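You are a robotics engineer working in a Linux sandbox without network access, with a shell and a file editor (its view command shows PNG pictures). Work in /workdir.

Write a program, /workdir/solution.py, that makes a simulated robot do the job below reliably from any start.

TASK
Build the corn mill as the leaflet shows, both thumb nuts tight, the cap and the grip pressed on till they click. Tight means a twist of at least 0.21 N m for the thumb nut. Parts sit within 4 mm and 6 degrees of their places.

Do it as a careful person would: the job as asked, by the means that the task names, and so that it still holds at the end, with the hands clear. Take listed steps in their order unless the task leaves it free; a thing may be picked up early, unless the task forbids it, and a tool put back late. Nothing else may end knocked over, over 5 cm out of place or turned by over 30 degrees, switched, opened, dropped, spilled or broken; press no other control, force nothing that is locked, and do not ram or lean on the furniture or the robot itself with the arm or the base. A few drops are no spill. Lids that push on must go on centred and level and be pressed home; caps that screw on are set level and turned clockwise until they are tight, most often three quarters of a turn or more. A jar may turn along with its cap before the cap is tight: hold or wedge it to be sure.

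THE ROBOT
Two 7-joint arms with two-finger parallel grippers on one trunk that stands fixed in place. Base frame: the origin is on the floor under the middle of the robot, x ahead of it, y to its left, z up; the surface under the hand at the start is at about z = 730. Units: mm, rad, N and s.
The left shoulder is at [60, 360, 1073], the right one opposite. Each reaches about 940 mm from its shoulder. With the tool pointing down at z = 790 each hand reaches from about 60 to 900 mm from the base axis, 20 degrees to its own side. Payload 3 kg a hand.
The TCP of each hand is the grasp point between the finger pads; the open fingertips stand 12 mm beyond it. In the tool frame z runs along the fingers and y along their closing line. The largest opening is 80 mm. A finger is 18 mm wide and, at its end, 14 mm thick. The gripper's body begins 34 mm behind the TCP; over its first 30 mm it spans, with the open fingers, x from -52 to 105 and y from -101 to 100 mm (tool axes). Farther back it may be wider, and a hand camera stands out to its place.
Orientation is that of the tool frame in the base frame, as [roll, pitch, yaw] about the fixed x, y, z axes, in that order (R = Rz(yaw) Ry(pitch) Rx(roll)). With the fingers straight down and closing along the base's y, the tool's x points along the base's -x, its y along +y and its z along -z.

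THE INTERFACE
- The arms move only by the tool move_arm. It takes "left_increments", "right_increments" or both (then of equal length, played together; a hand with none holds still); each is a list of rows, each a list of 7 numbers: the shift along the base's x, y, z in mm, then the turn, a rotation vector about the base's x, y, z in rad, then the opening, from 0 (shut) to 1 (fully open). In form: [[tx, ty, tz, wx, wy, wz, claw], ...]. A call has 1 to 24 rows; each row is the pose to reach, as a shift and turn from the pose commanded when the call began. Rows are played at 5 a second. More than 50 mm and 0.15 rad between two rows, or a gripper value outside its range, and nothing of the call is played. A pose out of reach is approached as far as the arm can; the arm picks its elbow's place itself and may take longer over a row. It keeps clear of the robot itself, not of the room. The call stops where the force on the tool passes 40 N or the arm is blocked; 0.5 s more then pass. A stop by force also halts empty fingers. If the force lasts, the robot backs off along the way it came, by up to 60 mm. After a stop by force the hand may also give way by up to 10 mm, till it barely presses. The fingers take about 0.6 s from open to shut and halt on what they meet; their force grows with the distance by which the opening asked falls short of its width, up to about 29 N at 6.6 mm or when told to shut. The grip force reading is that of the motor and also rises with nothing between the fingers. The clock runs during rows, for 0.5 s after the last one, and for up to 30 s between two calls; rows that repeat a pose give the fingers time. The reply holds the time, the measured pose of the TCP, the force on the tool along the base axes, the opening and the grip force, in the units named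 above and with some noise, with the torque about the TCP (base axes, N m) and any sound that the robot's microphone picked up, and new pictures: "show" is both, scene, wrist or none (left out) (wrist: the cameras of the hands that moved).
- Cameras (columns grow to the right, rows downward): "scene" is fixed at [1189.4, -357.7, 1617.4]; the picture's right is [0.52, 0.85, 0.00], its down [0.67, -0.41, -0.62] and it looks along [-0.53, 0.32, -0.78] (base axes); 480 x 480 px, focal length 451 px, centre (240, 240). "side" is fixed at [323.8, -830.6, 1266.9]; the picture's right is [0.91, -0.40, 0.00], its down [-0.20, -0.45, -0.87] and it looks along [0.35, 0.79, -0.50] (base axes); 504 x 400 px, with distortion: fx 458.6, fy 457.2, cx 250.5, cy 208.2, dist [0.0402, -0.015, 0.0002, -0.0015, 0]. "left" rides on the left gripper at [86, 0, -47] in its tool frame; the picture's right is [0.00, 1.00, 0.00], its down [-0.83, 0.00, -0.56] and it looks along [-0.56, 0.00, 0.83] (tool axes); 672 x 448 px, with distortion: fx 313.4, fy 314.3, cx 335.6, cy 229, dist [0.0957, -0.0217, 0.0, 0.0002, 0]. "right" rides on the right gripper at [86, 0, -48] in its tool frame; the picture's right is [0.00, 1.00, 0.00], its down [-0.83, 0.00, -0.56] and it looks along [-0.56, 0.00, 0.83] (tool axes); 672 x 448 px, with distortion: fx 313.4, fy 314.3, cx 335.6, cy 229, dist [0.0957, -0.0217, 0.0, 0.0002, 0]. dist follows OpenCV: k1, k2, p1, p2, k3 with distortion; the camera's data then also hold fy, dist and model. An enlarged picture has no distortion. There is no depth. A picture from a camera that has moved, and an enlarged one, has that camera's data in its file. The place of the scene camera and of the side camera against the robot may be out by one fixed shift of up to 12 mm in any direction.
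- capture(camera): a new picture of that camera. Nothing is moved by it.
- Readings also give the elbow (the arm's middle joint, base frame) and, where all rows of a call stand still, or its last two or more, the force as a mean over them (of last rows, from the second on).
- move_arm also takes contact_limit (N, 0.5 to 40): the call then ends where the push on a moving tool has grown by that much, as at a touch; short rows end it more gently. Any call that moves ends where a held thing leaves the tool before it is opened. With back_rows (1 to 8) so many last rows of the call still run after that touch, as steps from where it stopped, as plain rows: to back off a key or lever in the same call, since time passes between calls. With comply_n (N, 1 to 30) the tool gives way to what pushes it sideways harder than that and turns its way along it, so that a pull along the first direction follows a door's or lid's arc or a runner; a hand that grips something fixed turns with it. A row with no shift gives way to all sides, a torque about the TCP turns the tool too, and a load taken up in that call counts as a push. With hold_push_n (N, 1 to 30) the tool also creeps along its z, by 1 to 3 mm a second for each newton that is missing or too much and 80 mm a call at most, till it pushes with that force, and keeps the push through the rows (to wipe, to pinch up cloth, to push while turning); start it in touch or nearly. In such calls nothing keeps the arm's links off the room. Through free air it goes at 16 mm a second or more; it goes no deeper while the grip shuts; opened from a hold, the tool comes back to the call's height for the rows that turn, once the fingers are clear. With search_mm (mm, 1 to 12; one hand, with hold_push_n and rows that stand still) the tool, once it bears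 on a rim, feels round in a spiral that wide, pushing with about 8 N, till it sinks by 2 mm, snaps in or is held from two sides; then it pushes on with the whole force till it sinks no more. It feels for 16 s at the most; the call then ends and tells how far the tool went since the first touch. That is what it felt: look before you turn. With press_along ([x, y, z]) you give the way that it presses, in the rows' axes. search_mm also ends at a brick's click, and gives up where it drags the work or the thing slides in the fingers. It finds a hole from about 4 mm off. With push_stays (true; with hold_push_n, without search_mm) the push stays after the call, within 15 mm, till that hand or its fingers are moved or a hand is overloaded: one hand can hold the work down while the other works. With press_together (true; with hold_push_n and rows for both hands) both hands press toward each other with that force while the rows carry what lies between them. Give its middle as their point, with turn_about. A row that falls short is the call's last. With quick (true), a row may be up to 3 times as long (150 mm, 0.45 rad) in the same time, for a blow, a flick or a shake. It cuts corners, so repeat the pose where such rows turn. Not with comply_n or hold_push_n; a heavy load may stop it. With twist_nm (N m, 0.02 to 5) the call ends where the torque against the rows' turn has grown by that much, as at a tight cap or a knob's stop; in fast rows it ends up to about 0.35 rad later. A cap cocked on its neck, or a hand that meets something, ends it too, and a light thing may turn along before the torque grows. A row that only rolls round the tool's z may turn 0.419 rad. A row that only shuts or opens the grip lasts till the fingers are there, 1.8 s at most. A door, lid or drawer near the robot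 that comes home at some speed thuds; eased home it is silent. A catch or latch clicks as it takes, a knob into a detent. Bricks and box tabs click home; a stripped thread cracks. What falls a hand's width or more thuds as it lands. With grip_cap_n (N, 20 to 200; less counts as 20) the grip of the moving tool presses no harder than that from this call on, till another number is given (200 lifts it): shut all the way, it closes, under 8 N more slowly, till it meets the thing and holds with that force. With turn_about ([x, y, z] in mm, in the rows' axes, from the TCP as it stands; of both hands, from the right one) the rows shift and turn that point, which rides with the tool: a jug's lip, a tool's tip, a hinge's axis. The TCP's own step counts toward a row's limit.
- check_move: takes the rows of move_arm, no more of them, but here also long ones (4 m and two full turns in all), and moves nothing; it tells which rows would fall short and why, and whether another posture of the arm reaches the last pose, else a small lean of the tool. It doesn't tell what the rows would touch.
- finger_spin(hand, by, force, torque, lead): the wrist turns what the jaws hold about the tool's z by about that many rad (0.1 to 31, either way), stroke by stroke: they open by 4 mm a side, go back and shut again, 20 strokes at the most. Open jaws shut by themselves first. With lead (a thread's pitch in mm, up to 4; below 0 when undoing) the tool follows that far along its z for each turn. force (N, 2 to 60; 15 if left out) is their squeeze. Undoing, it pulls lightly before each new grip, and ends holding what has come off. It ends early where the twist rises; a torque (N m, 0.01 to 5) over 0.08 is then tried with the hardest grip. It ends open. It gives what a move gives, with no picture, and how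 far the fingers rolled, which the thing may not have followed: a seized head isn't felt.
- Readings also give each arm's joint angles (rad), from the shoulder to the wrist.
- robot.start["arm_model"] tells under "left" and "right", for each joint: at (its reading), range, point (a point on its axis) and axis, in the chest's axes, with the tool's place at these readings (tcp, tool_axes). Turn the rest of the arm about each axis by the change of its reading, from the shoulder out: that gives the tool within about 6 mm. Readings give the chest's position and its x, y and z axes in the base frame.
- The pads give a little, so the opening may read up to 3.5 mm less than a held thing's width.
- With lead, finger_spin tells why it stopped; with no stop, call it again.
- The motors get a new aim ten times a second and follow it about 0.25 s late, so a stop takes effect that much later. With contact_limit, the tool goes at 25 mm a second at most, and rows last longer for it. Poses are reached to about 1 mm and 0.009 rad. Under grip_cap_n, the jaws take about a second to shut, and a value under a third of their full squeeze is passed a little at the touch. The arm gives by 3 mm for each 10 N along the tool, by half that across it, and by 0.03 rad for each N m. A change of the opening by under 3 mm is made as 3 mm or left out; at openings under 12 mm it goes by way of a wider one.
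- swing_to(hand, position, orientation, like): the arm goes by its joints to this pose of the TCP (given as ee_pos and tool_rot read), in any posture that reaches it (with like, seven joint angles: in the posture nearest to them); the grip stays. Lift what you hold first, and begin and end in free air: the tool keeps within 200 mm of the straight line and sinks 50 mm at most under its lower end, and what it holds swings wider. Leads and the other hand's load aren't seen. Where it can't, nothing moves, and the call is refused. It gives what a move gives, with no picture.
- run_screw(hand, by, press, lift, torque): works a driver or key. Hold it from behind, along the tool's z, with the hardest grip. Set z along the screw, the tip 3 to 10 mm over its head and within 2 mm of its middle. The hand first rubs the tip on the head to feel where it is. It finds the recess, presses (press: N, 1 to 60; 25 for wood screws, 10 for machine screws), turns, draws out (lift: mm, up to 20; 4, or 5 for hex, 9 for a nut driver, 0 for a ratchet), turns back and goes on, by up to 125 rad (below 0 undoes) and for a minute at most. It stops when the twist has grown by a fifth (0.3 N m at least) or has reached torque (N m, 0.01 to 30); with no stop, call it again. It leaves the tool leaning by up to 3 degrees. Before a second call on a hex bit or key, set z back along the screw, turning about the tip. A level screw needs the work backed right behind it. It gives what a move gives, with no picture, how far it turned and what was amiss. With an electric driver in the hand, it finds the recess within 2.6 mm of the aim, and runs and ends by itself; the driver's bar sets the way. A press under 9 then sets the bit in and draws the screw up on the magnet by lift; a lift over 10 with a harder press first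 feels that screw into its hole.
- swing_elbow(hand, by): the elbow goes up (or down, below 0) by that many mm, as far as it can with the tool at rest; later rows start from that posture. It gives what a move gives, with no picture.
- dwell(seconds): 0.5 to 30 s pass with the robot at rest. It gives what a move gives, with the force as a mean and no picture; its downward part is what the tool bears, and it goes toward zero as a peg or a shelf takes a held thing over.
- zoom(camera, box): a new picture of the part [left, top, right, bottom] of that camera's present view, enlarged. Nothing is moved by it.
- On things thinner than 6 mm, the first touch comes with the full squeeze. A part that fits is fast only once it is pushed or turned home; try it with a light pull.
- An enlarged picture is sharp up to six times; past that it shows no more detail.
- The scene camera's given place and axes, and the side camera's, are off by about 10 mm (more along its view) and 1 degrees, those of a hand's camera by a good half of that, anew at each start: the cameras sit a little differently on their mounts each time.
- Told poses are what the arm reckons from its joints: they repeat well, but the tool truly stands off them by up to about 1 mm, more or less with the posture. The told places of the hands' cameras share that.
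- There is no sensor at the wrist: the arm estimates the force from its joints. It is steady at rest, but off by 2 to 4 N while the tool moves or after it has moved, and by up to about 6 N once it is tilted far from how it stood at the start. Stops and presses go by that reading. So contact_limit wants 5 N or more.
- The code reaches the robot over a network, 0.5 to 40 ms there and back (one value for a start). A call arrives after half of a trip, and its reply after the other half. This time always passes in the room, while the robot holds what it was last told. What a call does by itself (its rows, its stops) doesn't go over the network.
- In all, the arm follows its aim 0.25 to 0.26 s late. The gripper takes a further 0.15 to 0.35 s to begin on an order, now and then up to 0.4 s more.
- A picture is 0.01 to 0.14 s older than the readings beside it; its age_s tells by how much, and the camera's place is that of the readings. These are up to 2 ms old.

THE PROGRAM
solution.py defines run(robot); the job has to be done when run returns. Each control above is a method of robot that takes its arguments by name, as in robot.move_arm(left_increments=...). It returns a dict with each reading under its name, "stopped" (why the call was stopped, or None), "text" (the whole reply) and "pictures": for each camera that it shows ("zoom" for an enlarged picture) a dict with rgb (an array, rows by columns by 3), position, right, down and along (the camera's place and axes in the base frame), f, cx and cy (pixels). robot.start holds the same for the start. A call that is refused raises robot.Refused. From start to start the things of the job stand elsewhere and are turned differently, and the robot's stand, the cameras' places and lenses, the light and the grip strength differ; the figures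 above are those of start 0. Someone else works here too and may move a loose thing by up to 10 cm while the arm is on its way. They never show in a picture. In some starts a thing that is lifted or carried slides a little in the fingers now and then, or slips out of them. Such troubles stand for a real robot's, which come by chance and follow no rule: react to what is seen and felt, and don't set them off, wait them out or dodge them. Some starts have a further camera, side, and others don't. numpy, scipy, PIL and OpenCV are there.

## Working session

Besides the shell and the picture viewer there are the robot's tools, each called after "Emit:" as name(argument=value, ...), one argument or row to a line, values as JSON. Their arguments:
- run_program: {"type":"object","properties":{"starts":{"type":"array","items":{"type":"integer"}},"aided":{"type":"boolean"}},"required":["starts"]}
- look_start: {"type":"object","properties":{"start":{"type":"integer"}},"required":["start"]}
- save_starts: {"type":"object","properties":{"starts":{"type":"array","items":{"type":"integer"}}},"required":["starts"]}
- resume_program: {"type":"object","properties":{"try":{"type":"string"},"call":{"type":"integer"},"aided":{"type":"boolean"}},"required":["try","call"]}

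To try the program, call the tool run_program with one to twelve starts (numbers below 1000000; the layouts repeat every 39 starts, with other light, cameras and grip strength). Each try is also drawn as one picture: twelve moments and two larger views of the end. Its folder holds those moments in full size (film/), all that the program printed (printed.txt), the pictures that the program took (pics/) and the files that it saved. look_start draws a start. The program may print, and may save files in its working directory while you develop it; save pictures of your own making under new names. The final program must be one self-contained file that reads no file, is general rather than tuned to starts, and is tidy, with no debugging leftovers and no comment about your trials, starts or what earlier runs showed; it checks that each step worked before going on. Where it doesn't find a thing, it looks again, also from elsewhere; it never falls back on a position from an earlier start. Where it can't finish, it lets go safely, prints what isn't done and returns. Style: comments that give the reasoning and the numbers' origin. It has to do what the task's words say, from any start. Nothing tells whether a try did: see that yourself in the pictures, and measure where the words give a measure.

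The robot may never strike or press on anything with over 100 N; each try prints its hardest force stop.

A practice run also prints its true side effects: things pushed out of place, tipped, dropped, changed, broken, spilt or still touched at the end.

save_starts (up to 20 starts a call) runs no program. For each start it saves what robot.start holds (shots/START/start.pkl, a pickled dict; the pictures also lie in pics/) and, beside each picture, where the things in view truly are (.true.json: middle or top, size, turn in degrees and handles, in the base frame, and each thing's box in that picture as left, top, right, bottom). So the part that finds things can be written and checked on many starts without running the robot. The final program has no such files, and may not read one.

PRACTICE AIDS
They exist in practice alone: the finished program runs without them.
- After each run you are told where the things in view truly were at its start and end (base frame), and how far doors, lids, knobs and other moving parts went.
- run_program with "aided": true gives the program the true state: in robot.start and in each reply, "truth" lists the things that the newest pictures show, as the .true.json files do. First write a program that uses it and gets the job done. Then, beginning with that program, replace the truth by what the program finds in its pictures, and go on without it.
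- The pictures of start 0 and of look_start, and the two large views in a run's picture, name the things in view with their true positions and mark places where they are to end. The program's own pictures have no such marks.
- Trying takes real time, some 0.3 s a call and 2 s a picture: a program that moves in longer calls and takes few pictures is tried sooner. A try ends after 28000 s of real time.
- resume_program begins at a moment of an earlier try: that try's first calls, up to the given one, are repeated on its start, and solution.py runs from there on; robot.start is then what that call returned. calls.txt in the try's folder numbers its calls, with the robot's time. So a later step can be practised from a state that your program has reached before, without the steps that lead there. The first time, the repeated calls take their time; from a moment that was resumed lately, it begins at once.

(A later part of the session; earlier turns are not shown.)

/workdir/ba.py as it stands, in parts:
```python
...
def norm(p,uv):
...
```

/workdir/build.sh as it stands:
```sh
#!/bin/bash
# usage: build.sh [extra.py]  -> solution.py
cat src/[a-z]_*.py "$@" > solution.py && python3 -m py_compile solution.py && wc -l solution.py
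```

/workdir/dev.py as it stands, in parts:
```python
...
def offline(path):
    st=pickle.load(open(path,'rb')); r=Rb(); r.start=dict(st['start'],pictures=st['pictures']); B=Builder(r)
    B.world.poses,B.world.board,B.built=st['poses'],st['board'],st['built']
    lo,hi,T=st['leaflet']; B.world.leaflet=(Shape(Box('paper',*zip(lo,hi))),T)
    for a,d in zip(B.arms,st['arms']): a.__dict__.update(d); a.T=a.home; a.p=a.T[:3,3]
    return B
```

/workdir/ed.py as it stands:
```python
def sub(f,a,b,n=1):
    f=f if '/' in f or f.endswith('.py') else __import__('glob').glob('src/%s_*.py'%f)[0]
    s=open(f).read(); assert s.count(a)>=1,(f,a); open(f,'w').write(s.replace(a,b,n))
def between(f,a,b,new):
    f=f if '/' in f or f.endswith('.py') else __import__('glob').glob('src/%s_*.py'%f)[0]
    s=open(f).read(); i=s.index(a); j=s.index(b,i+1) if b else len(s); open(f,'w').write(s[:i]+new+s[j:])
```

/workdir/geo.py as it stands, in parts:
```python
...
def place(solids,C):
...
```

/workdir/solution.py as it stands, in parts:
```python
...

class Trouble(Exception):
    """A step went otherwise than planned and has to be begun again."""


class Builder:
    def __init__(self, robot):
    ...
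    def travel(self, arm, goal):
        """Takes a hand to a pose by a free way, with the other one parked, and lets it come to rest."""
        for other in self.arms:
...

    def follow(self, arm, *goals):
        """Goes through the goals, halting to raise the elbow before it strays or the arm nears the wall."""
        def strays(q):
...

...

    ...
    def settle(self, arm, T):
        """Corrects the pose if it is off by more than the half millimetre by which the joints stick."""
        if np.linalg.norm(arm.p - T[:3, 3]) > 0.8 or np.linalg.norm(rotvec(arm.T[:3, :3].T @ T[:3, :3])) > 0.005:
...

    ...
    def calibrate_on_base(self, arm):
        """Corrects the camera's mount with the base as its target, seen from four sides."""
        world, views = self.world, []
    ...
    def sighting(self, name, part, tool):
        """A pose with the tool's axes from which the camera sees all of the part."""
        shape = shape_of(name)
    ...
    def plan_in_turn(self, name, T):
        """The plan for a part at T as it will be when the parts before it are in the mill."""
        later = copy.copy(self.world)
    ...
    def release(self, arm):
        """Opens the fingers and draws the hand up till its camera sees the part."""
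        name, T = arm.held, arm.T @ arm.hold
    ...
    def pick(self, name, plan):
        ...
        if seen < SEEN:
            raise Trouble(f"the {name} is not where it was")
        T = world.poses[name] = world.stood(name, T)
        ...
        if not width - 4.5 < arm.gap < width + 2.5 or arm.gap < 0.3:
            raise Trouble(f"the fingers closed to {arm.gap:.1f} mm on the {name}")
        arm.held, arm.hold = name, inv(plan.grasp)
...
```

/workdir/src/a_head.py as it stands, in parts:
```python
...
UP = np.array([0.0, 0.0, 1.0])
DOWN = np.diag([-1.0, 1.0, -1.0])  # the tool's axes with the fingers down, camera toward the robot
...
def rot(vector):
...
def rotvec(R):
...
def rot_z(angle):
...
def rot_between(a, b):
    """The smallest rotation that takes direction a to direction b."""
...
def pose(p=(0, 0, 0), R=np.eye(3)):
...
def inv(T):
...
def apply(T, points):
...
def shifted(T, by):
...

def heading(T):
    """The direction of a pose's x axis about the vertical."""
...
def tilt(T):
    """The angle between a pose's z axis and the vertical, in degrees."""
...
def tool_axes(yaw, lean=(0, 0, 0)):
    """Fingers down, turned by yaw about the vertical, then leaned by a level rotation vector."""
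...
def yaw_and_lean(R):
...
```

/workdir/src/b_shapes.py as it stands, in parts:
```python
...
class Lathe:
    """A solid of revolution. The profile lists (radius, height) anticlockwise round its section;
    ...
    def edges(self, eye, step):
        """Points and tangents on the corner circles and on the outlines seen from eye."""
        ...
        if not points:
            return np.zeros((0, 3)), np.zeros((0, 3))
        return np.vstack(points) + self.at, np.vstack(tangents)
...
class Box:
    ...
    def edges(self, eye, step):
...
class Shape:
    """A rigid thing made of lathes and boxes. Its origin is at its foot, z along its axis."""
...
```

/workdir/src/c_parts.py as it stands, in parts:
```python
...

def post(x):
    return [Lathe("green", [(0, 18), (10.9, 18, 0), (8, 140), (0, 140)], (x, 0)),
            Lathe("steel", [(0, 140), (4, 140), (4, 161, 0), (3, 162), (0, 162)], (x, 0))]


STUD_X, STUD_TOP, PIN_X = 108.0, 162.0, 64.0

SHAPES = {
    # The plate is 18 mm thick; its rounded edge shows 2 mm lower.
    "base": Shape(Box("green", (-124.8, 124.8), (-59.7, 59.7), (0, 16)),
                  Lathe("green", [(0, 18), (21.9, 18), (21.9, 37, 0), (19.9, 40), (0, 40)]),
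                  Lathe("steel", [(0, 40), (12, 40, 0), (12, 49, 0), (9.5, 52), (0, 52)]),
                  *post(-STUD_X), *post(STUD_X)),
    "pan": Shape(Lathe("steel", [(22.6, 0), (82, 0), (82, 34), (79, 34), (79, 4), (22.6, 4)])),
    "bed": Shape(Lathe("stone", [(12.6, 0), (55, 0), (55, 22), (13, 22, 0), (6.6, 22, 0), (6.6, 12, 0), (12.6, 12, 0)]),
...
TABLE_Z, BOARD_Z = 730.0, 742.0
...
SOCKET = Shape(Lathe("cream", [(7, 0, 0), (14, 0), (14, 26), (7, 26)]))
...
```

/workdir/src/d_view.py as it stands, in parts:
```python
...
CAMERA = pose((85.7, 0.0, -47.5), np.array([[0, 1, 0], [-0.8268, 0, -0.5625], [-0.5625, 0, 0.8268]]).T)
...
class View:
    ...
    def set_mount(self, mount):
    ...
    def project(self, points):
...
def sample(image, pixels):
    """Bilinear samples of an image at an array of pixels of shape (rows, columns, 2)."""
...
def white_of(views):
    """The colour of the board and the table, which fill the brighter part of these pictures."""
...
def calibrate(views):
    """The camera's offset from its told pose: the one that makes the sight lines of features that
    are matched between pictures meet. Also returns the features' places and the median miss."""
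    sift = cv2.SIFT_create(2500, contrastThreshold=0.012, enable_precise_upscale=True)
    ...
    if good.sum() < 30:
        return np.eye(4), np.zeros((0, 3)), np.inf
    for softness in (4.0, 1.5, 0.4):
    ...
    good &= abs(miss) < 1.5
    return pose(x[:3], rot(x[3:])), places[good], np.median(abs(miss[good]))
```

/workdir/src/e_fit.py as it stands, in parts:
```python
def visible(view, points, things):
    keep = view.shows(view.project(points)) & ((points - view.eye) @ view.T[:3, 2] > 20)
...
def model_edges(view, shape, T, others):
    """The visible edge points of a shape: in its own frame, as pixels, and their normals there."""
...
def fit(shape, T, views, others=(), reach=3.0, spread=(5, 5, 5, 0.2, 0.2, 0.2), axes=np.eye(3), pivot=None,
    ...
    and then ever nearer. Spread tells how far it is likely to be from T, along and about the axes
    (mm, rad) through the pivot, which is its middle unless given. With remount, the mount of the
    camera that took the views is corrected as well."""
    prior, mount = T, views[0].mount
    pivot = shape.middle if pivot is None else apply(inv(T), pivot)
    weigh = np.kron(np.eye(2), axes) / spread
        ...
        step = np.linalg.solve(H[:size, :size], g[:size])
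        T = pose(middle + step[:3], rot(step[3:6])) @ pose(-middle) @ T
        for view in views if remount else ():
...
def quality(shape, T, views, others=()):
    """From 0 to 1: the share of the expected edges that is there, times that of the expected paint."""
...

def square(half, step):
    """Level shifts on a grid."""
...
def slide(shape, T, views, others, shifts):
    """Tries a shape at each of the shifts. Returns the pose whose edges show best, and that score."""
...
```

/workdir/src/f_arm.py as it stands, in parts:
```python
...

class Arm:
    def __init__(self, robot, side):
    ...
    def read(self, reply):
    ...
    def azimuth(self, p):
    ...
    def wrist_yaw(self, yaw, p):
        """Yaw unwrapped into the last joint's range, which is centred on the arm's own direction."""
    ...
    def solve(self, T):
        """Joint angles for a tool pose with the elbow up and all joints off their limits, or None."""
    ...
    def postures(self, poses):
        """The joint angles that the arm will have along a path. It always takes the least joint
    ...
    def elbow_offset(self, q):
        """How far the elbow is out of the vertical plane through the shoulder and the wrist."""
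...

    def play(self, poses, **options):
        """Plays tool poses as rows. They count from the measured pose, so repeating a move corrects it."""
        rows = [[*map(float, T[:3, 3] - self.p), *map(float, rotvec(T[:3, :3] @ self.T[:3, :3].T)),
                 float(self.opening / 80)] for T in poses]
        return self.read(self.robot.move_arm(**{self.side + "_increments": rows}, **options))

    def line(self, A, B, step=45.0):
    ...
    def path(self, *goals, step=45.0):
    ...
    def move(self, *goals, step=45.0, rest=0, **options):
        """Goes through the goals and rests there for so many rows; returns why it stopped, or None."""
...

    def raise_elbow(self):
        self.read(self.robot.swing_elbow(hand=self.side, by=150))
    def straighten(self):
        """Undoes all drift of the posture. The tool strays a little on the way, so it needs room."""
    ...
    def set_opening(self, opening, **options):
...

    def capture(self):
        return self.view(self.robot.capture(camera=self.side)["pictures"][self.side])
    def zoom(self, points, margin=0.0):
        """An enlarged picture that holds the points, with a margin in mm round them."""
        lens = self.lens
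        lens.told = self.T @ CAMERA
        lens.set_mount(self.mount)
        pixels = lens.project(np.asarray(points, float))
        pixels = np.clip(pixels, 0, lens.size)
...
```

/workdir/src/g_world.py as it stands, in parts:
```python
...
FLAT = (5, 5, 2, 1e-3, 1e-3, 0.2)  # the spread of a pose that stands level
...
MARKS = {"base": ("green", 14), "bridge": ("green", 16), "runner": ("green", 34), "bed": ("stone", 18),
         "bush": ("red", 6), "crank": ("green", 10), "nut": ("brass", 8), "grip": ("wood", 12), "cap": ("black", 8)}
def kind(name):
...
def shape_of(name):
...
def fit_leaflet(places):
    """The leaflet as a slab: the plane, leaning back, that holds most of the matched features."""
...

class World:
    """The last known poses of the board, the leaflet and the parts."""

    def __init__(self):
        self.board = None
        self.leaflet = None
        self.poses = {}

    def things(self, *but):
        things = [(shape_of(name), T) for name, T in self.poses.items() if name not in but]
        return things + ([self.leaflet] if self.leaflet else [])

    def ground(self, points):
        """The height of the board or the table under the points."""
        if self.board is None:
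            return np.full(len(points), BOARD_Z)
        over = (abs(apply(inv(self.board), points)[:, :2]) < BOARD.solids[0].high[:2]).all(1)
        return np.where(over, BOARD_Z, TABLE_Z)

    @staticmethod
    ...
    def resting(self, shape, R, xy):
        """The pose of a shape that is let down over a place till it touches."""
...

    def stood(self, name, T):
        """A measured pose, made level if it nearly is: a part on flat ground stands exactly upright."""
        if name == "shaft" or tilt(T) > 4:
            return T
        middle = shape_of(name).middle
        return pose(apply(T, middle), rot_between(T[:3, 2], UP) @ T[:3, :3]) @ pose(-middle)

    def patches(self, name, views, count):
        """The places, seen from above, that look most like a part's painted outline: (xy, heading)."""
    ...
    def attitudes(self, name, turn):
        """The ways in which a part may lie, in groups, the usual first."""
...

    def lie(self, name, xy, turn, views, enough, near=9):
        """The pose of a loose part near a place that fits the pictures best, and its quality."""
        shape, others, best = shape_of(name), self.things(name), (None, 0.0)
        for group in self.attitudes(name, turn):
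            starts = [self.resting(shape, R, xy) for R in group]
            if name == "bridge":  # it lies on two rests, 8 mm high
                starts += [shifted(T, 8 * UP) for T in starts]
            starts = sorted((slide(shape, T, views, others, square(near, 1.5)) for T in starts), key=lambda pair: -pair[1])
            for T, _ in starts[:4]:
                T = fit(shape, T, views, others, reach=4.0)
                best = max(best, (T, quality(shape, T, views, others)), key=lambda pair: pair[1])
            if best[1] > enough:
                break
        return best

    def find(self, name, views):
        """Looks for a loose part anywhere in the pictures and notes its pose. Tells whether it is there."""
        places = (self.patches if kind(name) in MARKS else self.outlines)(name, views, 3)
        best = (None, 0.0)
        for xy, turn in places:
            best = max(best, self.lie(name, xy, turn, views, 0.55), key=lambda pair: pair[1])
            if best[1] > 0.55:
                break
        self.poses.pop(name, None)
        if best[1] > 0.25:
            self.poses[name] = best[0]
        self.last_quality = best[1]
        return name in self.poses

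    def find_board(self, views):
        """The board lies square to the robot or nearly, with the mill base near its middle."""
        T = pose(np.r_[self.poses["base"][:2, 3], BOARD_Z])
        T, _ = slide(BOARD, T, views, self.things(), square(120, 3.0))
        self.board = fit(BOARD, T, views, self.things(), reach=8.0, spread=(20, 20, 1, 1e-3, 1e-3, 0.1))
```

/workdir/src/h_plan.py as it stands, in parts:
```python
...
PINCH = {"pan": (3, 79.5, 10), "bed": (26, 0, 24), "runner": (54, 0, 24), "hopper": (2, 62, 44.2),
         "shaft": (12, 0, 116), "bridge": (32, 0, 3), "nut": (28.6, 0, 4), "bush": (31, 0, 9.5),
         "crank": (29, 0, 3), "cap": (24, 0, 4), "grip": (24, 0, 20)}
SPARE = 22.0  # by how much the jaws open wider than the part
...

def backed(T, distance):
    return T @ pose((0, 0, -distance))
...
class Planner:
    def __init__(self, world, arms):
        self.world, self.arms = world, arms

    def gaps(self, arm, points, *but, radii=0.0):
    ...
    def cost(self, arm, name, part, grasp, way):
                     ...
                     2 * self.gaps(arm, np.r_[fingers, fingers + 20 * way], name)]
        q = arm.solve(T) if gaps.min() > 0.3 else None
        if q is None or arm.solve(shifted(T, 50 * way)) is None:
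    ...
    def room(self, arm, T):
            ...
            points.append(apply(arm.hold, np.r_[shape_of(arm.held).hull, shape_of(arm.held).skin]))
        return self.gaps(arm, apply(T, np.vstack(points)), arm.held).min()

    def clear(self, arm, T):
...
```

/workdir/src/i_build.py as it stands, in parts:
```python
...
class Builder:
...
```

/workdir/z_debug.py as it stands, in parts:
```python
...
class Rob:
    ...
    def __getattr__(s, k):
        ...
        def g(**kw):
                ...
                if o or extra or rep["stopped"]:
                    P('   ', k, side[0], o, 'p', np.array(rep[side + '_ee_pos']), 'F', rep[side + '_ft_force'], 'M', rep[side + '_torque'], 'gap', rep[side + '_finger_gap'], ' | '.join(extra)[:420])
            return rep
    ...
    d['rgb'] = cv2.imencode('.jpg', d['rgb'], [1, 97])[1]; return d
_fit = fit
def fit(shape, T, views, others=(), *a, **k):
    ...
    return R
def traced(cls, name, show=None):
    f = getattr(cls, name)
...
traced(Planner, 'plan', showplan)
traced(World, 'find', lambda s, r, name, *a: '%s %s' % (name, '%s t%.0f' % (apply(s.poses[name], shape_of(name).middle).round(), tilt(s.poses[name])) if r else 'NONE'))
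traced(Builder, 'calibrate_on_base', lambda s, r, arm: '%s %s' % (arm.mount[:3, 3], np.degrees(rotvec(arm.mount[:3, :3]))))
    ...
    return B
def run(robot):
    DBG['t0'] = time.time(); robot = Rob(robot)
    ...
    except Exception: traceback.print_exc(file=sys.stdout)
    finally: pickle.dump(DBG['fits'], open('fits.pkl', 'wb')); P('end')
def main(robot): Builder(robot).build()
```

```bash
cd /workdir && grep -v " fit " runs/020_start0/printed.txt | cut -c1-200 | sed -n 7,42p
```

```text
[227  46s]     move_arm r {'contact_limit': 6} p [ 643.8 -141.5  915.9] F [-2.7, -1.6, 3.1] M [0.08, -0.3, 0.04] gap 28.4 stopped in row 1 (right hand): the force on the tool changed by as much as was
[227  46s] foot [  -1.5  -107.83  157.41]
[228  55s] t 350.6 p [ 643.7 -140.5  914.9] yaw -1.11 lean 0.000 F [-2.   1.8 -1.5] M [ 0.   -0.09  0.08] gap 28.2 q [ 0.38  0.41 -0.02  1.93  0.01  0.8   1.47] el 2 None
[229  59s] t 352.1 p [ 643.8 -140.6  915. ] yaw -1.12 lean 0.000 F [-1.5 -1.9  1.3] M [-0.03 -0.06  0.08] gap 38.2 q [ 0.38  0.41 -0.02  1.93  0.01  0.81  1.47] el 2 None
[230  61s] t 355.1 p [ 645.1 -142.6  915.8] yaw -2.88 lean 0.008 F [-0.5 -1.2  0.6] M [0.02 0.12 0.03] gap 38.2 q [-0.29  0.53  0.7   1.91 -0.45  0.87 -2.76] el 76 None
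[231  62s] done 2.739931014986327 nut foot 156.8305700300615
[232  66s] t 356.5 p [ 644.5 -140.7  915.7] yaw -2.89 lean 0.004 F [-0.6  0.3  0.3] M [0.13 0.04 0.  ] gap 27.7 q [-0.28  0.53  0.7   1.91 -0.45  0.87 -2.75] el 77 None
[233  80s] t 359.2 p [ 643.9 -140.8  914.8] yaw -1.11 lean 0.004 F [-4.6  3.9  2. ] M [-0.2  -0.12  0.06] gap 27.5 q [ 0.4   0.41 -0.04  1.93  0.02  0.81  1.45] el 4 None
[234  84s] t 360.6 p [ 644.  -140.8  914.9] yaw -1.10 lean 0.004 F [-1.4 -0.3  2.7] M [-0.22 -0.11  0.04] gap 37.6 q [ 0.4   0.41 -0.04  1.93  0.02  0.81  1.45] el 4 None
[235  88s] t 363.5 p [ 645.9 -142.5  914. ] yaw -2.88 lean 0.006 F [-2.  -0.8  0.5] M [-0.09 -0.25  0.05] gap 37.6 q [-0.27  0.52  0.68  1.91 -0.43  0.86 -2.77] el 74 None
[236  89s] done 7.239931014986327 nut foot 156.117009520917
[237  91s] t 364.8 p [ 645.2 -140.6  914. ] yaw -2.89 lean 0.006 F [-2.2  2.1  0. ] M [ 0.07 -0.26  0.01] gap 28.2 q [-0.27  0.52  0.68  1.91 -0.43  0.86 -2.76] el 74 None
[238 109s] t 367.5 p [ 643.5 -140.2  913. ] yaw -1.11 lean 0.005 F [-5.7  3.5  0.8] M [-0.02 -0.03 -0.01] gap 28.2 q [ 0.41  0.42 -0.06  1.92  0.04  0.81  1.44] el 6 None
[239 114s] t 369.1 p [ 643.6 -140.2  913.1] yaw -1.11 lean 0.005 F [-0.7 -1.2  1. ] M [-0.01 -0.04  0.05] gap 38.2 q [ 0.41  0.42 -0.06  1.92  0.03  0.81  1.45] el 6 None
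[240 118s] t 372.0 p [ 646.6 -143.8  914.2] yaw -2.88 lean 0.003 F [-1.2 -1.2  0.1] M [-0.03 -0.16  0.08] gap 38.2 q [-0.26  0.52  0.67  1.9  -0.42  0.86 -2.78] el 73 None
[241 120s] done 11.739931014986327 nut foot 155.26891535426296
[242 123s] t 373.2 p [ 645.8 -140.4  914.1] yaw -2.88 lean 0.006 F [-2.3  3.5  0.5] M [ 0.15 -0.13  0.06] gap 28.1 q [-0.26  0.52  0.67  1.9  -0.41  0.86 -2.77] el 73 None
[243 137s] t 376.2 p [ 642.9 -138.7  913.3] yaw -1.10 lean 0.005 F [-12.2   4.9   1.6] M [ 0.18 -0.06  0.04] gap 27.5 q [ 0.42  0.42 -0.07  1.93  0.04  0.8   1.44] el 6 None
[244 141s] t 377.8 p [ 642.9 -138.6  913.3] yaw -1.11 lean 0.005 F [-1.1 -2.6  1.2] M [ 0.11 -0.2   0.02] gap 37.6 q [ 0.42  0.41 -0.07  1.93  0.04  0.8   1.44] el 6 None
[245 146s] t 380.7 p [ 647.8 -144.9  912.8] yaw -2.87 lean 0.006 F [-2.6  1.8  1.6] M [-0.08 -0.13 -0.05] gap 38.1 q [-0.26  0.52  0.66  1.9  -0.42  0.86 -2.79] el 72 None
[246 147s] done 16.239931014986325 nut foot 154.68608675920916
[247 152s] t 381.9 p [ 646.5 -140.6  912.8] yaw -2.88 lean 0.004 F [-5.7  6.9  0.3] M [ 0.15 -0.07  0.07] gap 27.5 q [-0.25  0.53  0.66  1.9  -0.42  0.86 -2.77] el 72 None
[248 162s] t 384.7 p [ 643.4 -139.7  911.9] yaw -1.10 lean 0.004 F [-15.9   8.1   0.8] M [ 0.12 -0.18 -0.02] gap 27.7 q [ 0.43  0.42 -0.07  1.92  0.04  0.8   1.43] el 7 None
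[249 165s] t 386.2 p [ 643.4 -139.7  911.9] yaw -1.10 lean 0.004 F [-1.7 -1.8  0.6] M [ 0.   -0.27  0.02] gap 37.6 q [ 0.43  0.42 -0.08  1.93  0.04  0.8   1.43] el 7 None
[250 174s] t 389.2 p [ 649.3 -144.7  912.4] yaw -2.88 lean 0.006 F [-1.   3.   0.9] M [ 0.07 -0.05 -0.22] gap 38.2 q [-0.25  0.53  0.65  1.9  -0.42  0.86 -2.78] el 72 None
[251 175s] done 20.739931014986325 nut foot 154.14228869213264
[252 180s] t 390.4 p [ 648.1 -140.   912.4] yaw -2.87 lean 0.001 F [-2.6 10.1  0.5] M [ 0.21 -0.02 -0.15] gap 28.2 q [-0.25  0.53  0.66  1.9  -0.42  0.86 -2.78] el 72 None
[253 190s] t 393.2 p [ 643.8 -140.1  910.9] yaw -1.09 lean 0.004 F [-16.5   9.7   1.1] M [ 0.06 -0.14 -0.03] gap 27.7 q [ 0.43  0.42 -0.08  1.92  0.05  0.8   1.42] el 8 None
[254 195s] t 394.8 p [ 644.7 -140.8  911. ] yaw -1.09 lean 0.003 F [-1.3 -0.9  0.6] M [-0.05 -0.21 -0.01] gap 37.6 q [ 0.43  0.42 -0.08  1.92  0.05  0.8   1.41] el 8 None
[255 201s] t 397.7 p [ 649.  -145.1  911.3] yaw -2.87 lean 0.007 F [-1.7  1.4  1. ] M [ 0.06 -0.15  0.  ] gap 38.2 q [-0.25  0.53  0.65  1.89 -0.42  0.87 -2.79] el 72 None
[256 203s] done 25.239931014986325 nut foot 153.60658425607824
[257 209s] t 398.9 p [ 648.1 -140.1  911.1] yaw -2.87 lean 0.001 F [-2.8 12.1  2.1] M [ 0.15 -0.06  0.04] gap 27.5 q [-0.24  0.53  0.65  1.9  -0.42  0.85 -2.78] el 72 None
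[258 221s] t 401.7 p [ 644.1 -140.5  910.2] yaw -1.09 lean 0.004 F [-15.4  10.2   1.2] M [ 0.09 -0.13 -0.11] gap 27.7 q [ 0.44  0.42 -0.09  1.92  0.05  0.8   1.42] el 8 None
[259 226s] t 403.0 p [ 644.1 -140.4  910.3] yaw -1.09 lean 0.004 F [-1.2 -1.2  1.1] M [-0.01 -0.12 -0.08] gap 37.6 q [ 0.44  0.42 -0.09  1.93  0.05  0.8   1.42] el 8 None
[260 235s] t 406.0 p [ 649.2 -145.4  910.2] yaw -2.88 lean 0.009 F [-0.8  3.3  1. ] M [ 0.25 -0.1  -0.11] gap 38.6 q [-0.24  0.53  0.65  1.9  -0.42  0.86 -2.78] el 71 None
[261 236s] done 29.739931014986325 nut foot 152.89429972678954
```

```bash
cd /workdir
python3 - <<'EOF'
from ed import *
between('x_nut.py',"        def stroke(",None,'''        def stroke(by,claw,n=None,dz=0):
            n=n or int(abs(by)/0.41)+1
            return ([[0,0,dz,0,0,0,claw]] if dz else [])+[[0,0,dz,0,0,by*k/n,claw] for k in range(1,n+1)]
        yaw=arm.wrist_yaw(yaw_and_lean(arm.T[:3,:3])[0],arm.p); by=yaw-(mid-2.25); foot=157.1; OPEN=36/80
        for k in range(10):
            rows(arm,[[0]*7]*(k>0)+stroke(-by,0)); done+=by; arm.held=None
            rows(arm,[[0,0,0,0,0,0,OPEN]]+stroke(4.5,OPEN,dz=-by*1.25/2/np.pi)); by=4.5
            T,q=B.look_at(arm,name,pose(np.r_[centre[:2],742+foot-.8]),3.0,(1,1,4,.03,.03,1e-4)); foot=T[2,3]-742; P('done',done,'nut foot',foot,'off',T[:2,3]-arm.p[:2])
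            if foot<150.9: break
        rows(arm,[[0]*7]*3)
        for k in range(11):
            rows(arm,stroke(-.4,0,n=2)+stroke(-.4,0,n=1)*2)
        rows(arm,[[0,0,0,0,0,0,OPEN]]*3)
        T,q=B.look_at(arm,name,pose(T[:3,3]),3.0,(1,1,4,.03,.03,1e-4)); P('nut foot',T[2,3]-742)
        rows(arm,stroke(3,OPEN)); rows(arm,[[0]*7]*3)
        for k in range(6):
            rows(arm,stroke(-.1,0,n=2)+stroke(-.1,0,n=1)*2)
        rows(arm,stroke(-1,0,n=12),twist_nm=0.3)
        rows(arm,[[0,0,0,0,0,0,OPEN]]*3)
        r=arm.read(robot.finger_spin(hand=arm.side,by=2,force=60,torque=0.25,lead=1.25))
''')
EOF
./build.sh z_debug.py x_nut.py
```

```text
1470 solution.py
```

Emit:
resume_program(
  try="012_start0",
  call=210,
)

```text
start 0: the program ran to its end; ended at 458 s after 65 calls; force stops 0; side effects: none; picture: runs/021_start0/film.png
truly, at the start (base frame, mm): mill base middle [645.0, -33.0, 823.0], turned -91.0 degrees; masa pan middle [567.0, 204.0, 759.0], turned -102.0 degrees; bed stone middle [768.0, 186.0, 763.0], turned -91.0 degrees; runner stone middle [791.0, 342.0, 763.0], turned -35.0 degrees; corn hopper middle [534.0, -269.0, 767.0], turned 23.0 degrees; feed shaft middle [639.0, 352.0, 812.0], turned -91.0 degrees; mill bridge middle [780.0, -34.0, 755.0], turned -91.0 degrees; red nylon bush middle [526.0, 384.0, 751.0], turned -42.0 degrees; mill crank middle [633.0, -465.0, 762.0], turned 112.0 degrees; thumb nut middle [672.0, -206.0, 750.0], turned -45.0 degrees; thumb nut middle [507.0, -111.0, 750.0], turned -36.0 degrees; black shaft cap middle [797.0, -204.0, 751.0], turned -105.0 degrees; wooden grip middle [660.0, -264.0, 763.0], turned -100.0 degrees; cream prep board middle [665.0, -33.0, 749.0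], turned -91.0 degrees
truly, at the end (base frame, mm): mill base middle [645.0, -33.0, 823.0], turned -91.0 degrees; masa pan middle [646.0, -33.0, 778.0], turned 167.0 degrees; bed stone middle [645.0, -33.0, 803.0], turned -137.0 degrees; runner stone middle [646.0, -32.0, 825.0], turned -76.0 degrees; corn hopper middle [646.0, -33.0, 851.0], turned -49.0 degrees; feed shaft middle [644.0, -33.0, 864.0], turned -129.0 degrees; mill bridge middle [645.0, -33.0, 887.0], turned -90.0 degrees; red nylon bush middle [526.0, 384.0, 751.0], turned -42.0 degrees; mill crank middle [633.0, -465.0, 762.0], turned 112.0 degrees; thumb nut middle [644.0, -141.0, 900.0], turned -53.0 degrees; thumb nut middle [507.0, -111.0, 750.0], turned -36.0 degrees; black shaft cap middle [797.0, -204.0, 751.0], turned -105.0 degrees; wooden grip middle [660.0, -264.0, 763.0], turned -100.0 degrees; cream prep board middle [665.0, -33.0, 749.0], turned -91.0 degrees; mill leaflet middle [995.0, -19.0, 863.0], turned -80.0 degrees
truly, parts that move: dial turns from 0 (shut) to 355 (open) degrees: 0 at the start, 0 to 0 on the way, 0 at the end
 28.1 q [ 0.41  0.42 -0.05  1.93  0.02  0.79  1.35] el 5 None
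[263 314s] t 428.4 p [ 644.3 -141.7  909.8] yaw -1.01 lean 0.005 F [-1.3 -0.2  0.5] M [-0.01 -0.09 -0.07] gap 36.0 q [ 0.41  0.42 -0.05  1.93  0.02  0.79  1.35] el 5 None
[264 316s]   fit 12 main nut at [ 644.5 -140.6  891.9] tilt 0.2 d=[-0.5  -0.16 -0.72] r=[ 0.2  0.  -0. ] q 0.94
[264 316s] nut foot 149.8894657643375
[265 318s] t 430.7 p [ 644.5 -141.1  909.1] yaw 2.00 lean 0.002 F [-1.2 -1.1 -0.8] M [-0.08 -0.06  0.02] gap 36.0 q [-0.04  0.46  0.43  1.92 -0.26  0.81 -1.47] el 44 None
[266 326s] t 432.2 p [ 644.2 -141.2  909.3] yaw 1.99 lean 0.002 F [-2.3 -3.1  2.2] M [ 0.08  0.01 -0.02] gap 27.5 q [-0.04  0.46  0.43  1.93 -0.26  0.81 -1.47] el 44 None
[267 333s] t 433.5 p [ 644.3 -141.3  909.3] yaw 1.90 lean 0.007 F [-0.3 -1.7  0.6] M [ 0.19 -0.24  0.15] gap 27.9 q [-0.03  0.46  0.42  1.92 -0.24  0.81 -1.39] el 43 None
[268 337s] t 434.9 p [ 644.2 -141.   909.2] yaw 1.80 lean 0.009 F [-1.2  2.2  0.7] M [ 0.15 -0.15  0.13] gap 28.2 q [-0.02  0.46  0.4   1.93 -0.23  0.81 -1.29] el 41 None
[269 343s] t 436.2 p [ 644.1 -141.8  909. ] yaw 1.69 lean 0.005 F [-2.6 -0.9  1.6] M [ 0.11 -0.24 -0.02] gap 28.4 q [-0.    0.45  0.38  1.92 -0.22  0.81 -1.2 ] el 39 None
[270 349s] t 437.5 p [ 644.  -141.5  909. ] yaw 1.59 lean 0.006 F [0.7 0.4 0.7] M [ 0.03 -0.04  0.1 ] gap 28.2 q [ 0.01  0.45  0.37  1.93 -0.21  0.81 -1.1 ] el 37 None
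[271 355s] t 438.8 p [ 643.9 -141.8  908.9] yaw 1.49 lean 0.006 F [-0.6 -0.3 -0.7] M [-0.1   0.04 -0.07] gap 27.7 q [ 0.03  0.45  0.35  1.93 -0.2   0.8  -1.  ] el 35 None
[272 362s] t 440.2 p [ 643.9 -141.3  908.9] yaw 1.40 lean 0.005 F [-0.3  1.1  0.1] M [-0.2  -0.12  0.38] gap 27.5 q [ 0.04  0.45  0.34  1.93 -0.19  0.8  -0.93] el 34 None
[273 379s]     move_arm r {'twist_nm': 0.3} p [ 643.7 -141.3  908.9] F [-2.3, -1.1, 0.7] M [-0.07, -0.23, 0.08] gap 27.7 
[273 379s] t 443.9 p [ 643.7 -141.3  908.9] yaw 0.40 lean 0.000 F [-2.3 -1.1  0.7] M [-0.07 -0.23  0.08] gap 27.7 q [ 0.2   0.43  0.17  1.93 -0.1   0.79  0.03] el 17 None
[274 383s] t 445.4 p [ 643.7 -141.3  908.9] yaw 0.40 lean 0.000 F [-2.2 -1.6  0.7] M [ 0.04 -0.24  0.03] gap 35.7 q [ 0.2   0.43  0.17  1.93 -0.1   0.79  0.03] el 17 None
[275 431s]     finger_spin r {'hand': 'right', 'by': 2, 'force': 60, 'torque': 0.25, 'lead': 1.25} p [ 643.7 -141.3  908.9] F [-1.5, -1.5, 1.3] M [-0.01, -0.2, 0.06] gap 42.7 fingers rolled: 0.035 | strokes: 2 | stopped: the twist at the wrist rose to the torque asked for
[275 431s] end
```

```bash
cd /workdir && grep -v " fit " runs/021_start0/printed.txt | cut -c1-150 | sed -n 8,45p
```

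```text
[226  45s] foot [  -1.19 -107.62  157.22]
[227  56s] t 349.4 p [ 643.9 -140.8  915.2] yaw -1.10 lean 0.007 F [-5.2  0.  -1. ] M [ 0.19 -0.18  0.12] gap 28.4 q [ 0.38  0.41 -0.02  1.93  0.    0
[228  63s] t 353.3 p [ 643.9 -141.7  916. ] yaw -2.88 lean 0.003 F [-3.1 -0.6  2.1] M [-0.04 -0.29 -0.01] gap 36.4 q [-0.29  0.52  0.7   1.91 -0.44  0
[229  65s] done 2.7367503191370366 nut foot 156.82229868327136 off [0.82 1.06]
[230  86s] t 357.6 p [ 644.2 -141.3  914.9] yaw -1.11 lean 0.007 F [-1.4 -1.1  1.1] M [-0.03 -0.21 -0.02] gap 27.5 q [ 0.4   0.41 -0.04  1.93  0.02  0
[231  92s] t 361.9 p [ 643.4 -141.3  914.7] yaw -2.89 lean 0.007 F [-1.  -2.6 -0.7] M [ 0.17 -0.2   0.11] gap 35.5 q [-0.29  0.53  0.7   1.91 -0.45  0
[232  93s] done 7.236750319137037 nut foot 156.01131721165552 off [1.25 0.84]
[233 109s] t 365.4 p [ 644.2 -141.6  913.4] yaw -1.11 lean 0.006 F [ 1.1 -2.1  1.1] M [ 0.   -0.15 -0.07] gap 28.2 q [ 0.4   0.41 -0.04  1.93  0.02  0
[234 113s] t 369.0 p [ 643.6 -141.1  913.9] yaw -2.89 lean 0.006 F [-0.6 -0.3  1.8] M [-0.03 -0.14  0.02] gap 36.4 q [-0.3   0.53  0.72  1.91 -0.45  0
[235 114s] done 11.736750319137037 nut foot 154.93423545121698 off [ 0.94 -0.05]
[236 130s] t 373.2 p [ 643.8 -141.   913.2] yaw -1.11 lean 0.003 F [-1.8 -0.4  1.6] M [-0.02 -0.27  0.08] gap 28.1 q [ 0.39  0.41 -0.04  1.93  0.02  0
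[237 136s] t 377.5 p [ 643.3 -141.5  912.9] yaw -2.89 lean 0.007 F [-1.4 -1.1  1.7] M [ 0.08 -0.2  -0.08] gap 36.0 q [-0.27  0.52  0.68  1.91 -0.44  0
[238 137s] done 16.236750319137037 nut foot 154.10015796020832 off [1.25 0.97]
[239 153s] t 381.4 p [ 644.4 -141.5  911.8] yaw -1.10 lean 0.003 F [-1.3  0.2 -1.2] M [-0.14 -0.12  0.  ] gap 27.7 q [ 0.41  0.42 -0.06  1.93  0.03  0
[240 160s] t 385.7 p [ 644.4 -141.6  912.1] yaw -2.89 lean 0.006 F [-1.4 -0.8  1.2] M [-0.01 -0.17  0.08] gap 35.7 q [-0.28  0.53  0.7   1.91 -0.45  0
[241 161s] done 20.736750319137037 nut foot 152.88153403114666 off [0.09 1.  ]
[242 176s] t 389.1 p [ 644.2 -141.1  910.6] yaw -1.11 lean 0.008 F [-1.3  0.2 -0.1] M [-0.1  -0.24  0.1 ] gap 28.4 q [ 0.41  0.42 -0.05  1.93  0.02  0
[243 180s] t 392.4 p [ 644.  -140.9  911.5] yaw -2.88 lean 0.007 F [-1.6 -1.4  1.1] M [-0.03 -0.37 -0.09] gap 36.4 q [-0.27  0.53  0.69  1.91 -0.43  0
[244 182s] done 25.236750319137037 nut foot 152.34940453283787 off [0.59 0.1 ]
[245 198s] t 396.6 p [ 644.  -141.1  910.2] yaw -1.11 lean 0.007 F [-0.3 -0.9  1.2] M [-0.01 -0.13 -0.02] gap 27.5 q [ 0.42  0.42 -0.07  1.93  0.03  0
[246 203s] t 400.9 p [ 643.9 -141.6  910. ] yaw -2.89 lean 0.005 F [-1.  -0.9  1. ] M [ 0.01 -0.11  0.03] gap 35.5 q [-0.28  0.54  0.7   1.91 -0.45  0
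[247 204s] done 29.736750319137037 nut foot 151.48179516683967 off [0.92 1.  ]
[248 224s] t 405.1 p [ 644.3 -141.5  909. ] yaw -1.10 lean 0.007 F [ 0.  -0.1  0.2] M [-0.13 -0.09  0.12] gap 28.2 q [ 0.41  0.42 -0.05  1.93  0.02  0
[249 231s] t 409.1 p [ 644.  -141.6  909.3] yaw -2.89 lean 0.005 F [-2.1 -0.3  2.2] M [-0.08 -0.24  0.13] gap 36.4 q [-0.27  0.53  0.68  1.91 -0.43  0
[250 233s] done 34.23675031913704 nut foot 150.60650260977968 off [0.99 1.13]
[251 236s] t 410.8 p [ 643.9 -141.1  909.3] yaw -2.89 lean 0.005 F [-1.5  1.9  2.1] M [ 0.06 -0.22  0.09] gap 28.1 q [-0.27  0.53  0.68  1.91 -0.43  0
[252 243s] t 412.1 p [ 643.9 -141.   909.2] yaw 3.00 lean 0.005 F [-1.9  0.8  1.6] M [-0.26 -0.2   0.05] gap 28.1 q [-0.21  0.51  0.61  1.91 -0.38  0.
[253 248s] t 413.4 p [ 643.7 -140.9  909. ] yaw 2.60 lean 0.006 F [-1.  -1.1  0.8] M [ 0.12 -0.17  0.01] gap 28.1 q [-0.14  0.49  0.54  1.92 -0.33  0.
[254 254s] t 414.8 p [ 643.8 -140.9  908.9] yaw 2.19 lean 0.005 F [-0.6 -0.3  1.2] M [-0.09 -0.07 -0.02] gap 28.1 q [-0.08  0.47  0.47  1.92 -0.28  0.
[255 259s] t 416.1 p [ 643.9 -140.8  908.8] yaw 1.79 lean 0.006 F [-1.3 -2.4 -0.2] M [ 0.06 -0.14 -0.08] gap 28.1 q [-0.02  0.46  0.41  1.92 -0.24  0.
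[256 266s] t 418.2 p [ 644.  -140.9  908.7] yaw 1.39 lean 0.006 F [-1.8 -0.2  1.9] M [-0.05 -0.01 -0.08] gap 28.1 q [ 0.04  0.45  0.34  1.93 -0.19  0.
[257 274s] t 419.5 p [ 643.9 -141.1  908.6] yaw 1.00 lean 0.007 F [ 2.9 -0.3 -0.7] M [0.11 0.01 0.07] gap 28.1 q [ 0.1   0.44  0.27  1.93 -0.15  0.79 
[258 283s] t 420.8 p [ 643.9 -141.1  908.5] yaw 0.59 lean 0.007 F [-1.  -1.1 -2.7] M [ 0.06 -0.15  0.05] gap 28.1 q [ 0.16  0.43  0.21  1.94 -0.12  0.
[259 291s] t 422.2 p [ 643.9 -141.2  908.5] yaw 0.19 lean 0.007 F [-0.8 -0.1 -2.5] M [-0.14  0.01 -0.01] gap 28.1 q [ 0.23  0.42  0.14  1.94 -0.08  0.
[260 299s] t 423.5 p [ 644.1 -141.2  908.9] yaw -0.21 lean 0.004 F [-1.4 -0.7  1.6] M [-0.19 -0.05  0.05] gap 27.5 q [ 0.28  0.42  0.08  1.93 -0.04  0
[261 305s] t 424.8 p [ 644.1 -141.4  908.9] yaw -0.60 lean 0.004 F [-2.  -1.4 -1.7] M [ 0.1  -0.33  0.16] gap 27.5 q [ 0.35  0.42  0.01  1.93 -0.01  0
[262 310s] t 426.1 p [ 644.3 -141.7  909.9] yaw -1.01 lean 0.005 F [ 0.9 -0.4  0.5] M [-0.06  0.05 -0.03] gap 28.1 q [ 0.41  0.42 -0.05  1.93  0.02  0
[263 314s] t 428.4 p [ 644.3 -141.7  909.8] yaw -1.01 lean 0.005 F [-1.3 -0.2  0.5] M [-0.01 -0.09 -0.07] gap 36.0 q [ 0.41  0.42 -0.05  1.93  0.02  0
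```

```bash
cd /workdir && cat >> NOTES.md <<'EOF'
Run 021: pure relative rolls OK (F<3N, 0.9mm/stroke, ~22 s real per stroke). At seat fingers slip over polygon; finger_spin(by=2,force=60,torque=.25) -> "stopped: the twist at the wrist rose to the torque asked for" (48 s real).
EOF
python3 - <<'EOF'
from ed import *
# ---- fit helpers
sub('e','''    (mm, rad) through the pivot, which is its middle unless given. With remount, the mount of the
    camera that took the views is corrected as well."""''','''    (mm, rad) through the pivot, a point of the shape. With remount, the mount of the camera that
    took the views is corrected as well."""''')
sub('e','pivot = shape.middle if pivot is None else apply(inv(T), pivot)','pivot = shape.middle if pivot is None else pivot')
sub('e','def square(half, step):','''def best_fit(shape, starts, views, others, enough=GOOD, **options):
    """Fits a shape from one start after the other till it fits well. Returns the best pose and its quality."""
    best = (None, -1.0)
    for T in starts:
        T = fit(shape, T, views, others, **options)
        best = max(best, (T, quality(shape, T, views, others)), key=lambda pair: pair[1])
        if best[1] > enough:
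            break
    return best


def square(half, step):''')
sub('e','def visible(view','''# Qualities of a fit in an enlarged picture: a right one has 0.7 to 0.99, a wrong one mostly under 0.4.
SEEN, GOOD = 0.45, 0.85


def visible(view''')
sub('a','def heading(T):','''def turned(T, R, about):
    """A pose rotated about a point."""
    return pose(about, R) @ pose(-np.asarray(about, float)) @ T


def heading(T):''')
sub('e','T = pose(middle + step[:3], rot(step[3:6])) @ pose(-middle) @ T','T = shifted(turned(T, rot(step[3:6]), middle), step[:3])')
between('c','def post(x):','    "pan"','''def post(x):
    return [Lathe("green", [(0, 18), (10.9, 18, 0), (8, 140), (0, 140)], (x, 0)),
            Lathe("steel", [(0, 140), (4, 140), (4, 161, 0), (3, 162), (0, 162)], (x, 0))]


STUD_X, STUD_TOP, PIN_X = 108.0, 162.0, 64.0
PEG = [Lathe("green", [(0, 18), (21.9, 18), (21.9, 37, 0), (19.9, 40), (0, 40)]),
       Lathe("steel", [(0, 40), (12, 40, 0), (12, 49, 0), (9.5, 52), (0, 52)])]

SHAPES = {
    # The plate is 18 mm thick; its rounded edge shows 2 mm lower.
    "base": Shape(Box("green", (-124.8, 124.8), (-59.7, 59.7), (0, 16)), *PEG, *post(-STUD_X), *post(STUD_X)),
    "peg": Shape(*PEG), "post": Shape(*post(0)), "posts": Shape(*post(-STUD_X), *post(STUD_X)),
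''')
# ---- arm
sub('f','''        """Plays tool poses as rows. They count from the measured pose, so repeating a move corrects it."""
        rows = [[*map(float, T[:3, 3] - self.p), *map(float, rotvec(T[:3, :3] @ self.T[:3, :3].T)),
                 float(self.opening / 80)] for T in poses]
        return self.read(self.robot.move_arm(**{self.side + "_increments": rows}, **options))
''','''        """Plays tool poses as rows. They count from the measured pose, so repeating a move corrects it."""
        return self.send([(T[:3, 3] - self.p, rotvec(T[:3, :3] @ self.T[:3, :3].T), self.opening) for T in poses], **options)
''')
sub('f','''    def play(self''','''    def send(self, rows, **options):
        """Plays rows of (shift, turn, opening in mm). Returns the reply."""
        rows = [[float(v) for v in (*shift, *turn, opening / 80)] for shift, turn, opening in rows]
        reply = self.read(self.robot.move_arm(**{self.side + "_increments": rows}, **options))
        if self.held and "left the tool" in (reply["stopped"] or ""):
            name, self.held = self.held, None
            raise Trouble(f"the {name} slipped out of the fingers")
        return reply

    def play(self''')
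sub('f','class Arm:','''class Trouble(Exception):
    """A step went otherwise than planned and has to be begun again."""


class Arm:''')
sub('f','''        lens = self.lens
        lens.told = self.T @ CAMERA
        lens.set_mount(self.mount)
''','''        lens = self.lens_at(self.T)
''')
sub('f','''    def capture(self):''','''    def lens_at(self, T):
        """The camera as it would stand with the tool at T, for working out what it sees."""
        self.lens.told, self.lens.gap = T @ CAMERA, self.gap
        self.lens.set_mount(self.mount)
        return self.lens

    def capture(self):''')
# ---- world
between('g','class World:','    def ground','''class World:
    """The last known poses of the board, the leaflet and the parts."""

    def __init__(self):
        self.board = None
        self.fixtures = []  # (shape, pose) of the leaflet and the shaft's socket
        self.poses = {}
        self.built = ["base"]

    def things(self, *but):
        return [(shape_of(name), T) for name, T in self.poses.items() if name not in but] + self.fixtures

    def move_mill(self, T):
        """Puts the base at T, and with it all that is built."""
        change = T @ inv(self.poses["base"])
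        for name in self.built:
            self.poses[name] = change @ self.poses[name]

''')
between('g','    def stood(','    def patches','''    def stood(self, name, T):
        """A measured pose, made level if it nearly is: a part on flat ground stands exactly upright."""
        if name == "shaft" or tilt(T) > 4:
            return T
        return turned(T, rot_between(T[:3, 2], UP), apply(T, shape_of(name).middle))

''')
between('g','    def lie(','    def find_board','''    def lie(self, name, xy, turn, views, enough, near=9):
        """The pose of a loose part near a place that fits the pictures best, and its quality."""
        shape, others, best = shape_of(name), self.things(name), (None, -1.0)
        for group in self.attitudes(name, turn):
            starts = [self.resting(shape, R, xy) for R in group]
            if name == "bridge":  # it lies on two rests, 8 mm high
                starts += [shifted(T, 8 * UP) for T in starts]
            starts = sorted((slide(shape, T, views, others, square(near, 1.5)) for T in starts), key=lambda pair: -pair[1])
            spread = FLAT if len(group) == 1 and name != "shaft" else (5, 5, 3, 0.2, 0.2, 0.2)
            found = best_fit(shape, [T for T, _ in starts[:4]], views, others, reach=4.0, spread=spread)
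            # A tilted pose has more freedom to fit, so it has to fit clearly better.
            best = found if found[1] > best[1] + 0.04 else best
            if best[1] > enough:
                break
        return best

    def find(self, name, views):
        """Looks for a loose part anywhere in the pictures and notes its pose. Returns the fit's quality."""
        places = (self.patches if kind(name) in MARKS else self.outlines)(name, views, 3)
        best = (None, 0.0)
        for xy, turn in places:
            best = max(best, self.lie(name, xy, turn, views, 0.55), key=lambda pair: pair[1])
            if best[1] > 0.55:
                break
        if best[1] > 0.25:
            self.poses[name] = best[0]
        return best[1]

    def confirm(self, name, views):
        """Forgets a loose part unless the pictures still show it at its place."""
        shape, T = shape_of(name), self.poses[name]
        if best_fit(shape, [T], views, self.things(name), spread=(2, 2, 1, 0.02, 0.02, 0.03))[1] < 0.45:
            del self.poses[name]

    def follow_mill(self, views):
        """Finds the mill again within 11 cm and 30 degrees of its last place. Returns the fit's quality."""
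        shape, old, found = SHAPES["base"], self.poses["base"], []
        for turn in np.radians(np.arange(-30, 31, 5)):
            self.move_mill(old @ pose(R=rot_z(turn)))
            found.append(slide(shape, self.poses["base"], views, self.things("base"), square(111, 3.0)))
        self.move_mill(max(found, key=lambda pair: pair[1])[0])
        T, seen = best_fit(shape, [self.poses["base"]], views, self.things("base"), reach=4.0, spread=(5, 5, 0.3, 1e-4, 1e-4, 0.1))
        self.move_mill(T if seen > 0.35 else old)
        return seen

''')
# ---- planner
sub('h','''    def __init__(self, world, arms):
        self.world, self.arms = world, arms
''','''    def __init__(self, world, arms, margin=0.3):
        self.world, self.arms, self.margin = world, arms, margin
''')
sub('h','if gaps.min() > 0.3 else None','if gaps.min() > (0.3 if way is UP else self.margin) else None')
sub('h','''        return self.gaps(arm, apply(T, np.vstack(points)), arm.held).min()
''','''        points = apply(T, np.vstack(points))
        # Any loose part may have been moved into the way unseen; the hopper is 50 mm high.
        return min(self.gaps(arm, points, arm.held).min(), points[:, 2].min() - BOARD_Z - 40)
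''')
EOF
cat > src/i_build.py <<'EOF'
# ----------------------------------------------------------------------------------------------
# Getting about and looking
# ----------------------------------------------------------------------------------------------

# Coloured and large things first: what is found is then left out of the search for the rest.
SEARCH_ORDER = ("bridge", "bed", "runner", "crank", "bush", "nut1", "nut2", "grip", "cap", "pan", "hopper", "shaft")
# The left hand's poses for a survey (x, y, z, yaw, forward pitch); the right hand's mirror them.
SURVEY = [(560, 330, 1090, 0.0, 0.3), (620, 300, 1070, 0.15, 0.0), (560, 170, 1060, 0.8, 0.15),
          (600, 330, 1050, -0.9, 0.1), (600, 60, 1080, 0.0, 0.35), (560, 90, 1050, -0.15, -0.25)]
# From one survey to the next the poses are shifted by these, to see past whatever hid a part.
SURVEY_SHIFTS = [(0, 0, 0), (70, -40, -20), (-90, -20, -10)]


class Observer:
    """Moves the hands about in free air and keeps the world up to date."""

    def __init__(self, robot):
        self.robot = robot
        self.arms = [Arm(robot, "left"), Arm(robot, "right")]
        self.world = World()
        self.planner = Planner(self.world, self.arms)

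    def go(self, arm, *goals, **options):
        stopped = arm.move(*goals, **options)
        if stopped:
            raise Trouble(stopped)

    def settle(self, arm, T):
        """Corrects the pose if it is off by more than the half millimetre by which the joints stick."""
        for _ in range(2):
            if np.linalg.norm((arm.p - T[:3, 3]) * (1, 1, 0.5)) > 0.8 or np.linalg.norm(arm.T[:3, 2] - T[:3, 2]) > 0.009:
                self.go(arm, T, rest=1)

    def follow(self, arm, *goals):
        """Goes through the goals, halting to raise the elbow before it strays or the arm nears the wall."""
        def strays(q):
            near = self.world.board is not None and self.planner.link_gaps(arm, q, arm.held).min() < 10
            return arm.elbow_offset(q) > (35 if near else 70)

        poses = arm.path(*goals)
        while poses:
            count = next((k for k, q in enumerate(arm.postures(poses)) if k > 1 and strays(q)), len(poses))
            self.go(arm, *poses[:count], rest=int(count == len(poses)))
            poses = poses[count:]
            if poses:
                arm.raise_elbow()

    def park(self, arm):
        if np.linalg.norm(arm.p - arm.home[:3, 3]) > 20:
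            self.follow(arm, *(self.planner.route(arm, arm.home) if self.world.board is not None else [arm.home]))
            if abs(arm.q[2]) > 0.25 and not arm.held:
                arm.straighten()

    def travel(self, arm, goal):
        """Takes a hand to a pose by a free way, with the other one parked, and lets it come to rest."""
        for other in self.arms:
            if other is not arm:
                self.park(other)
        self.follow(arm, *self.planner.route(arm, goal))

    def pictures(self, arm, shift):
        """One hand's pictures of its half of the work place."""
        for each in self.arms:
            self.park(each)
        views = [arm.capture()]
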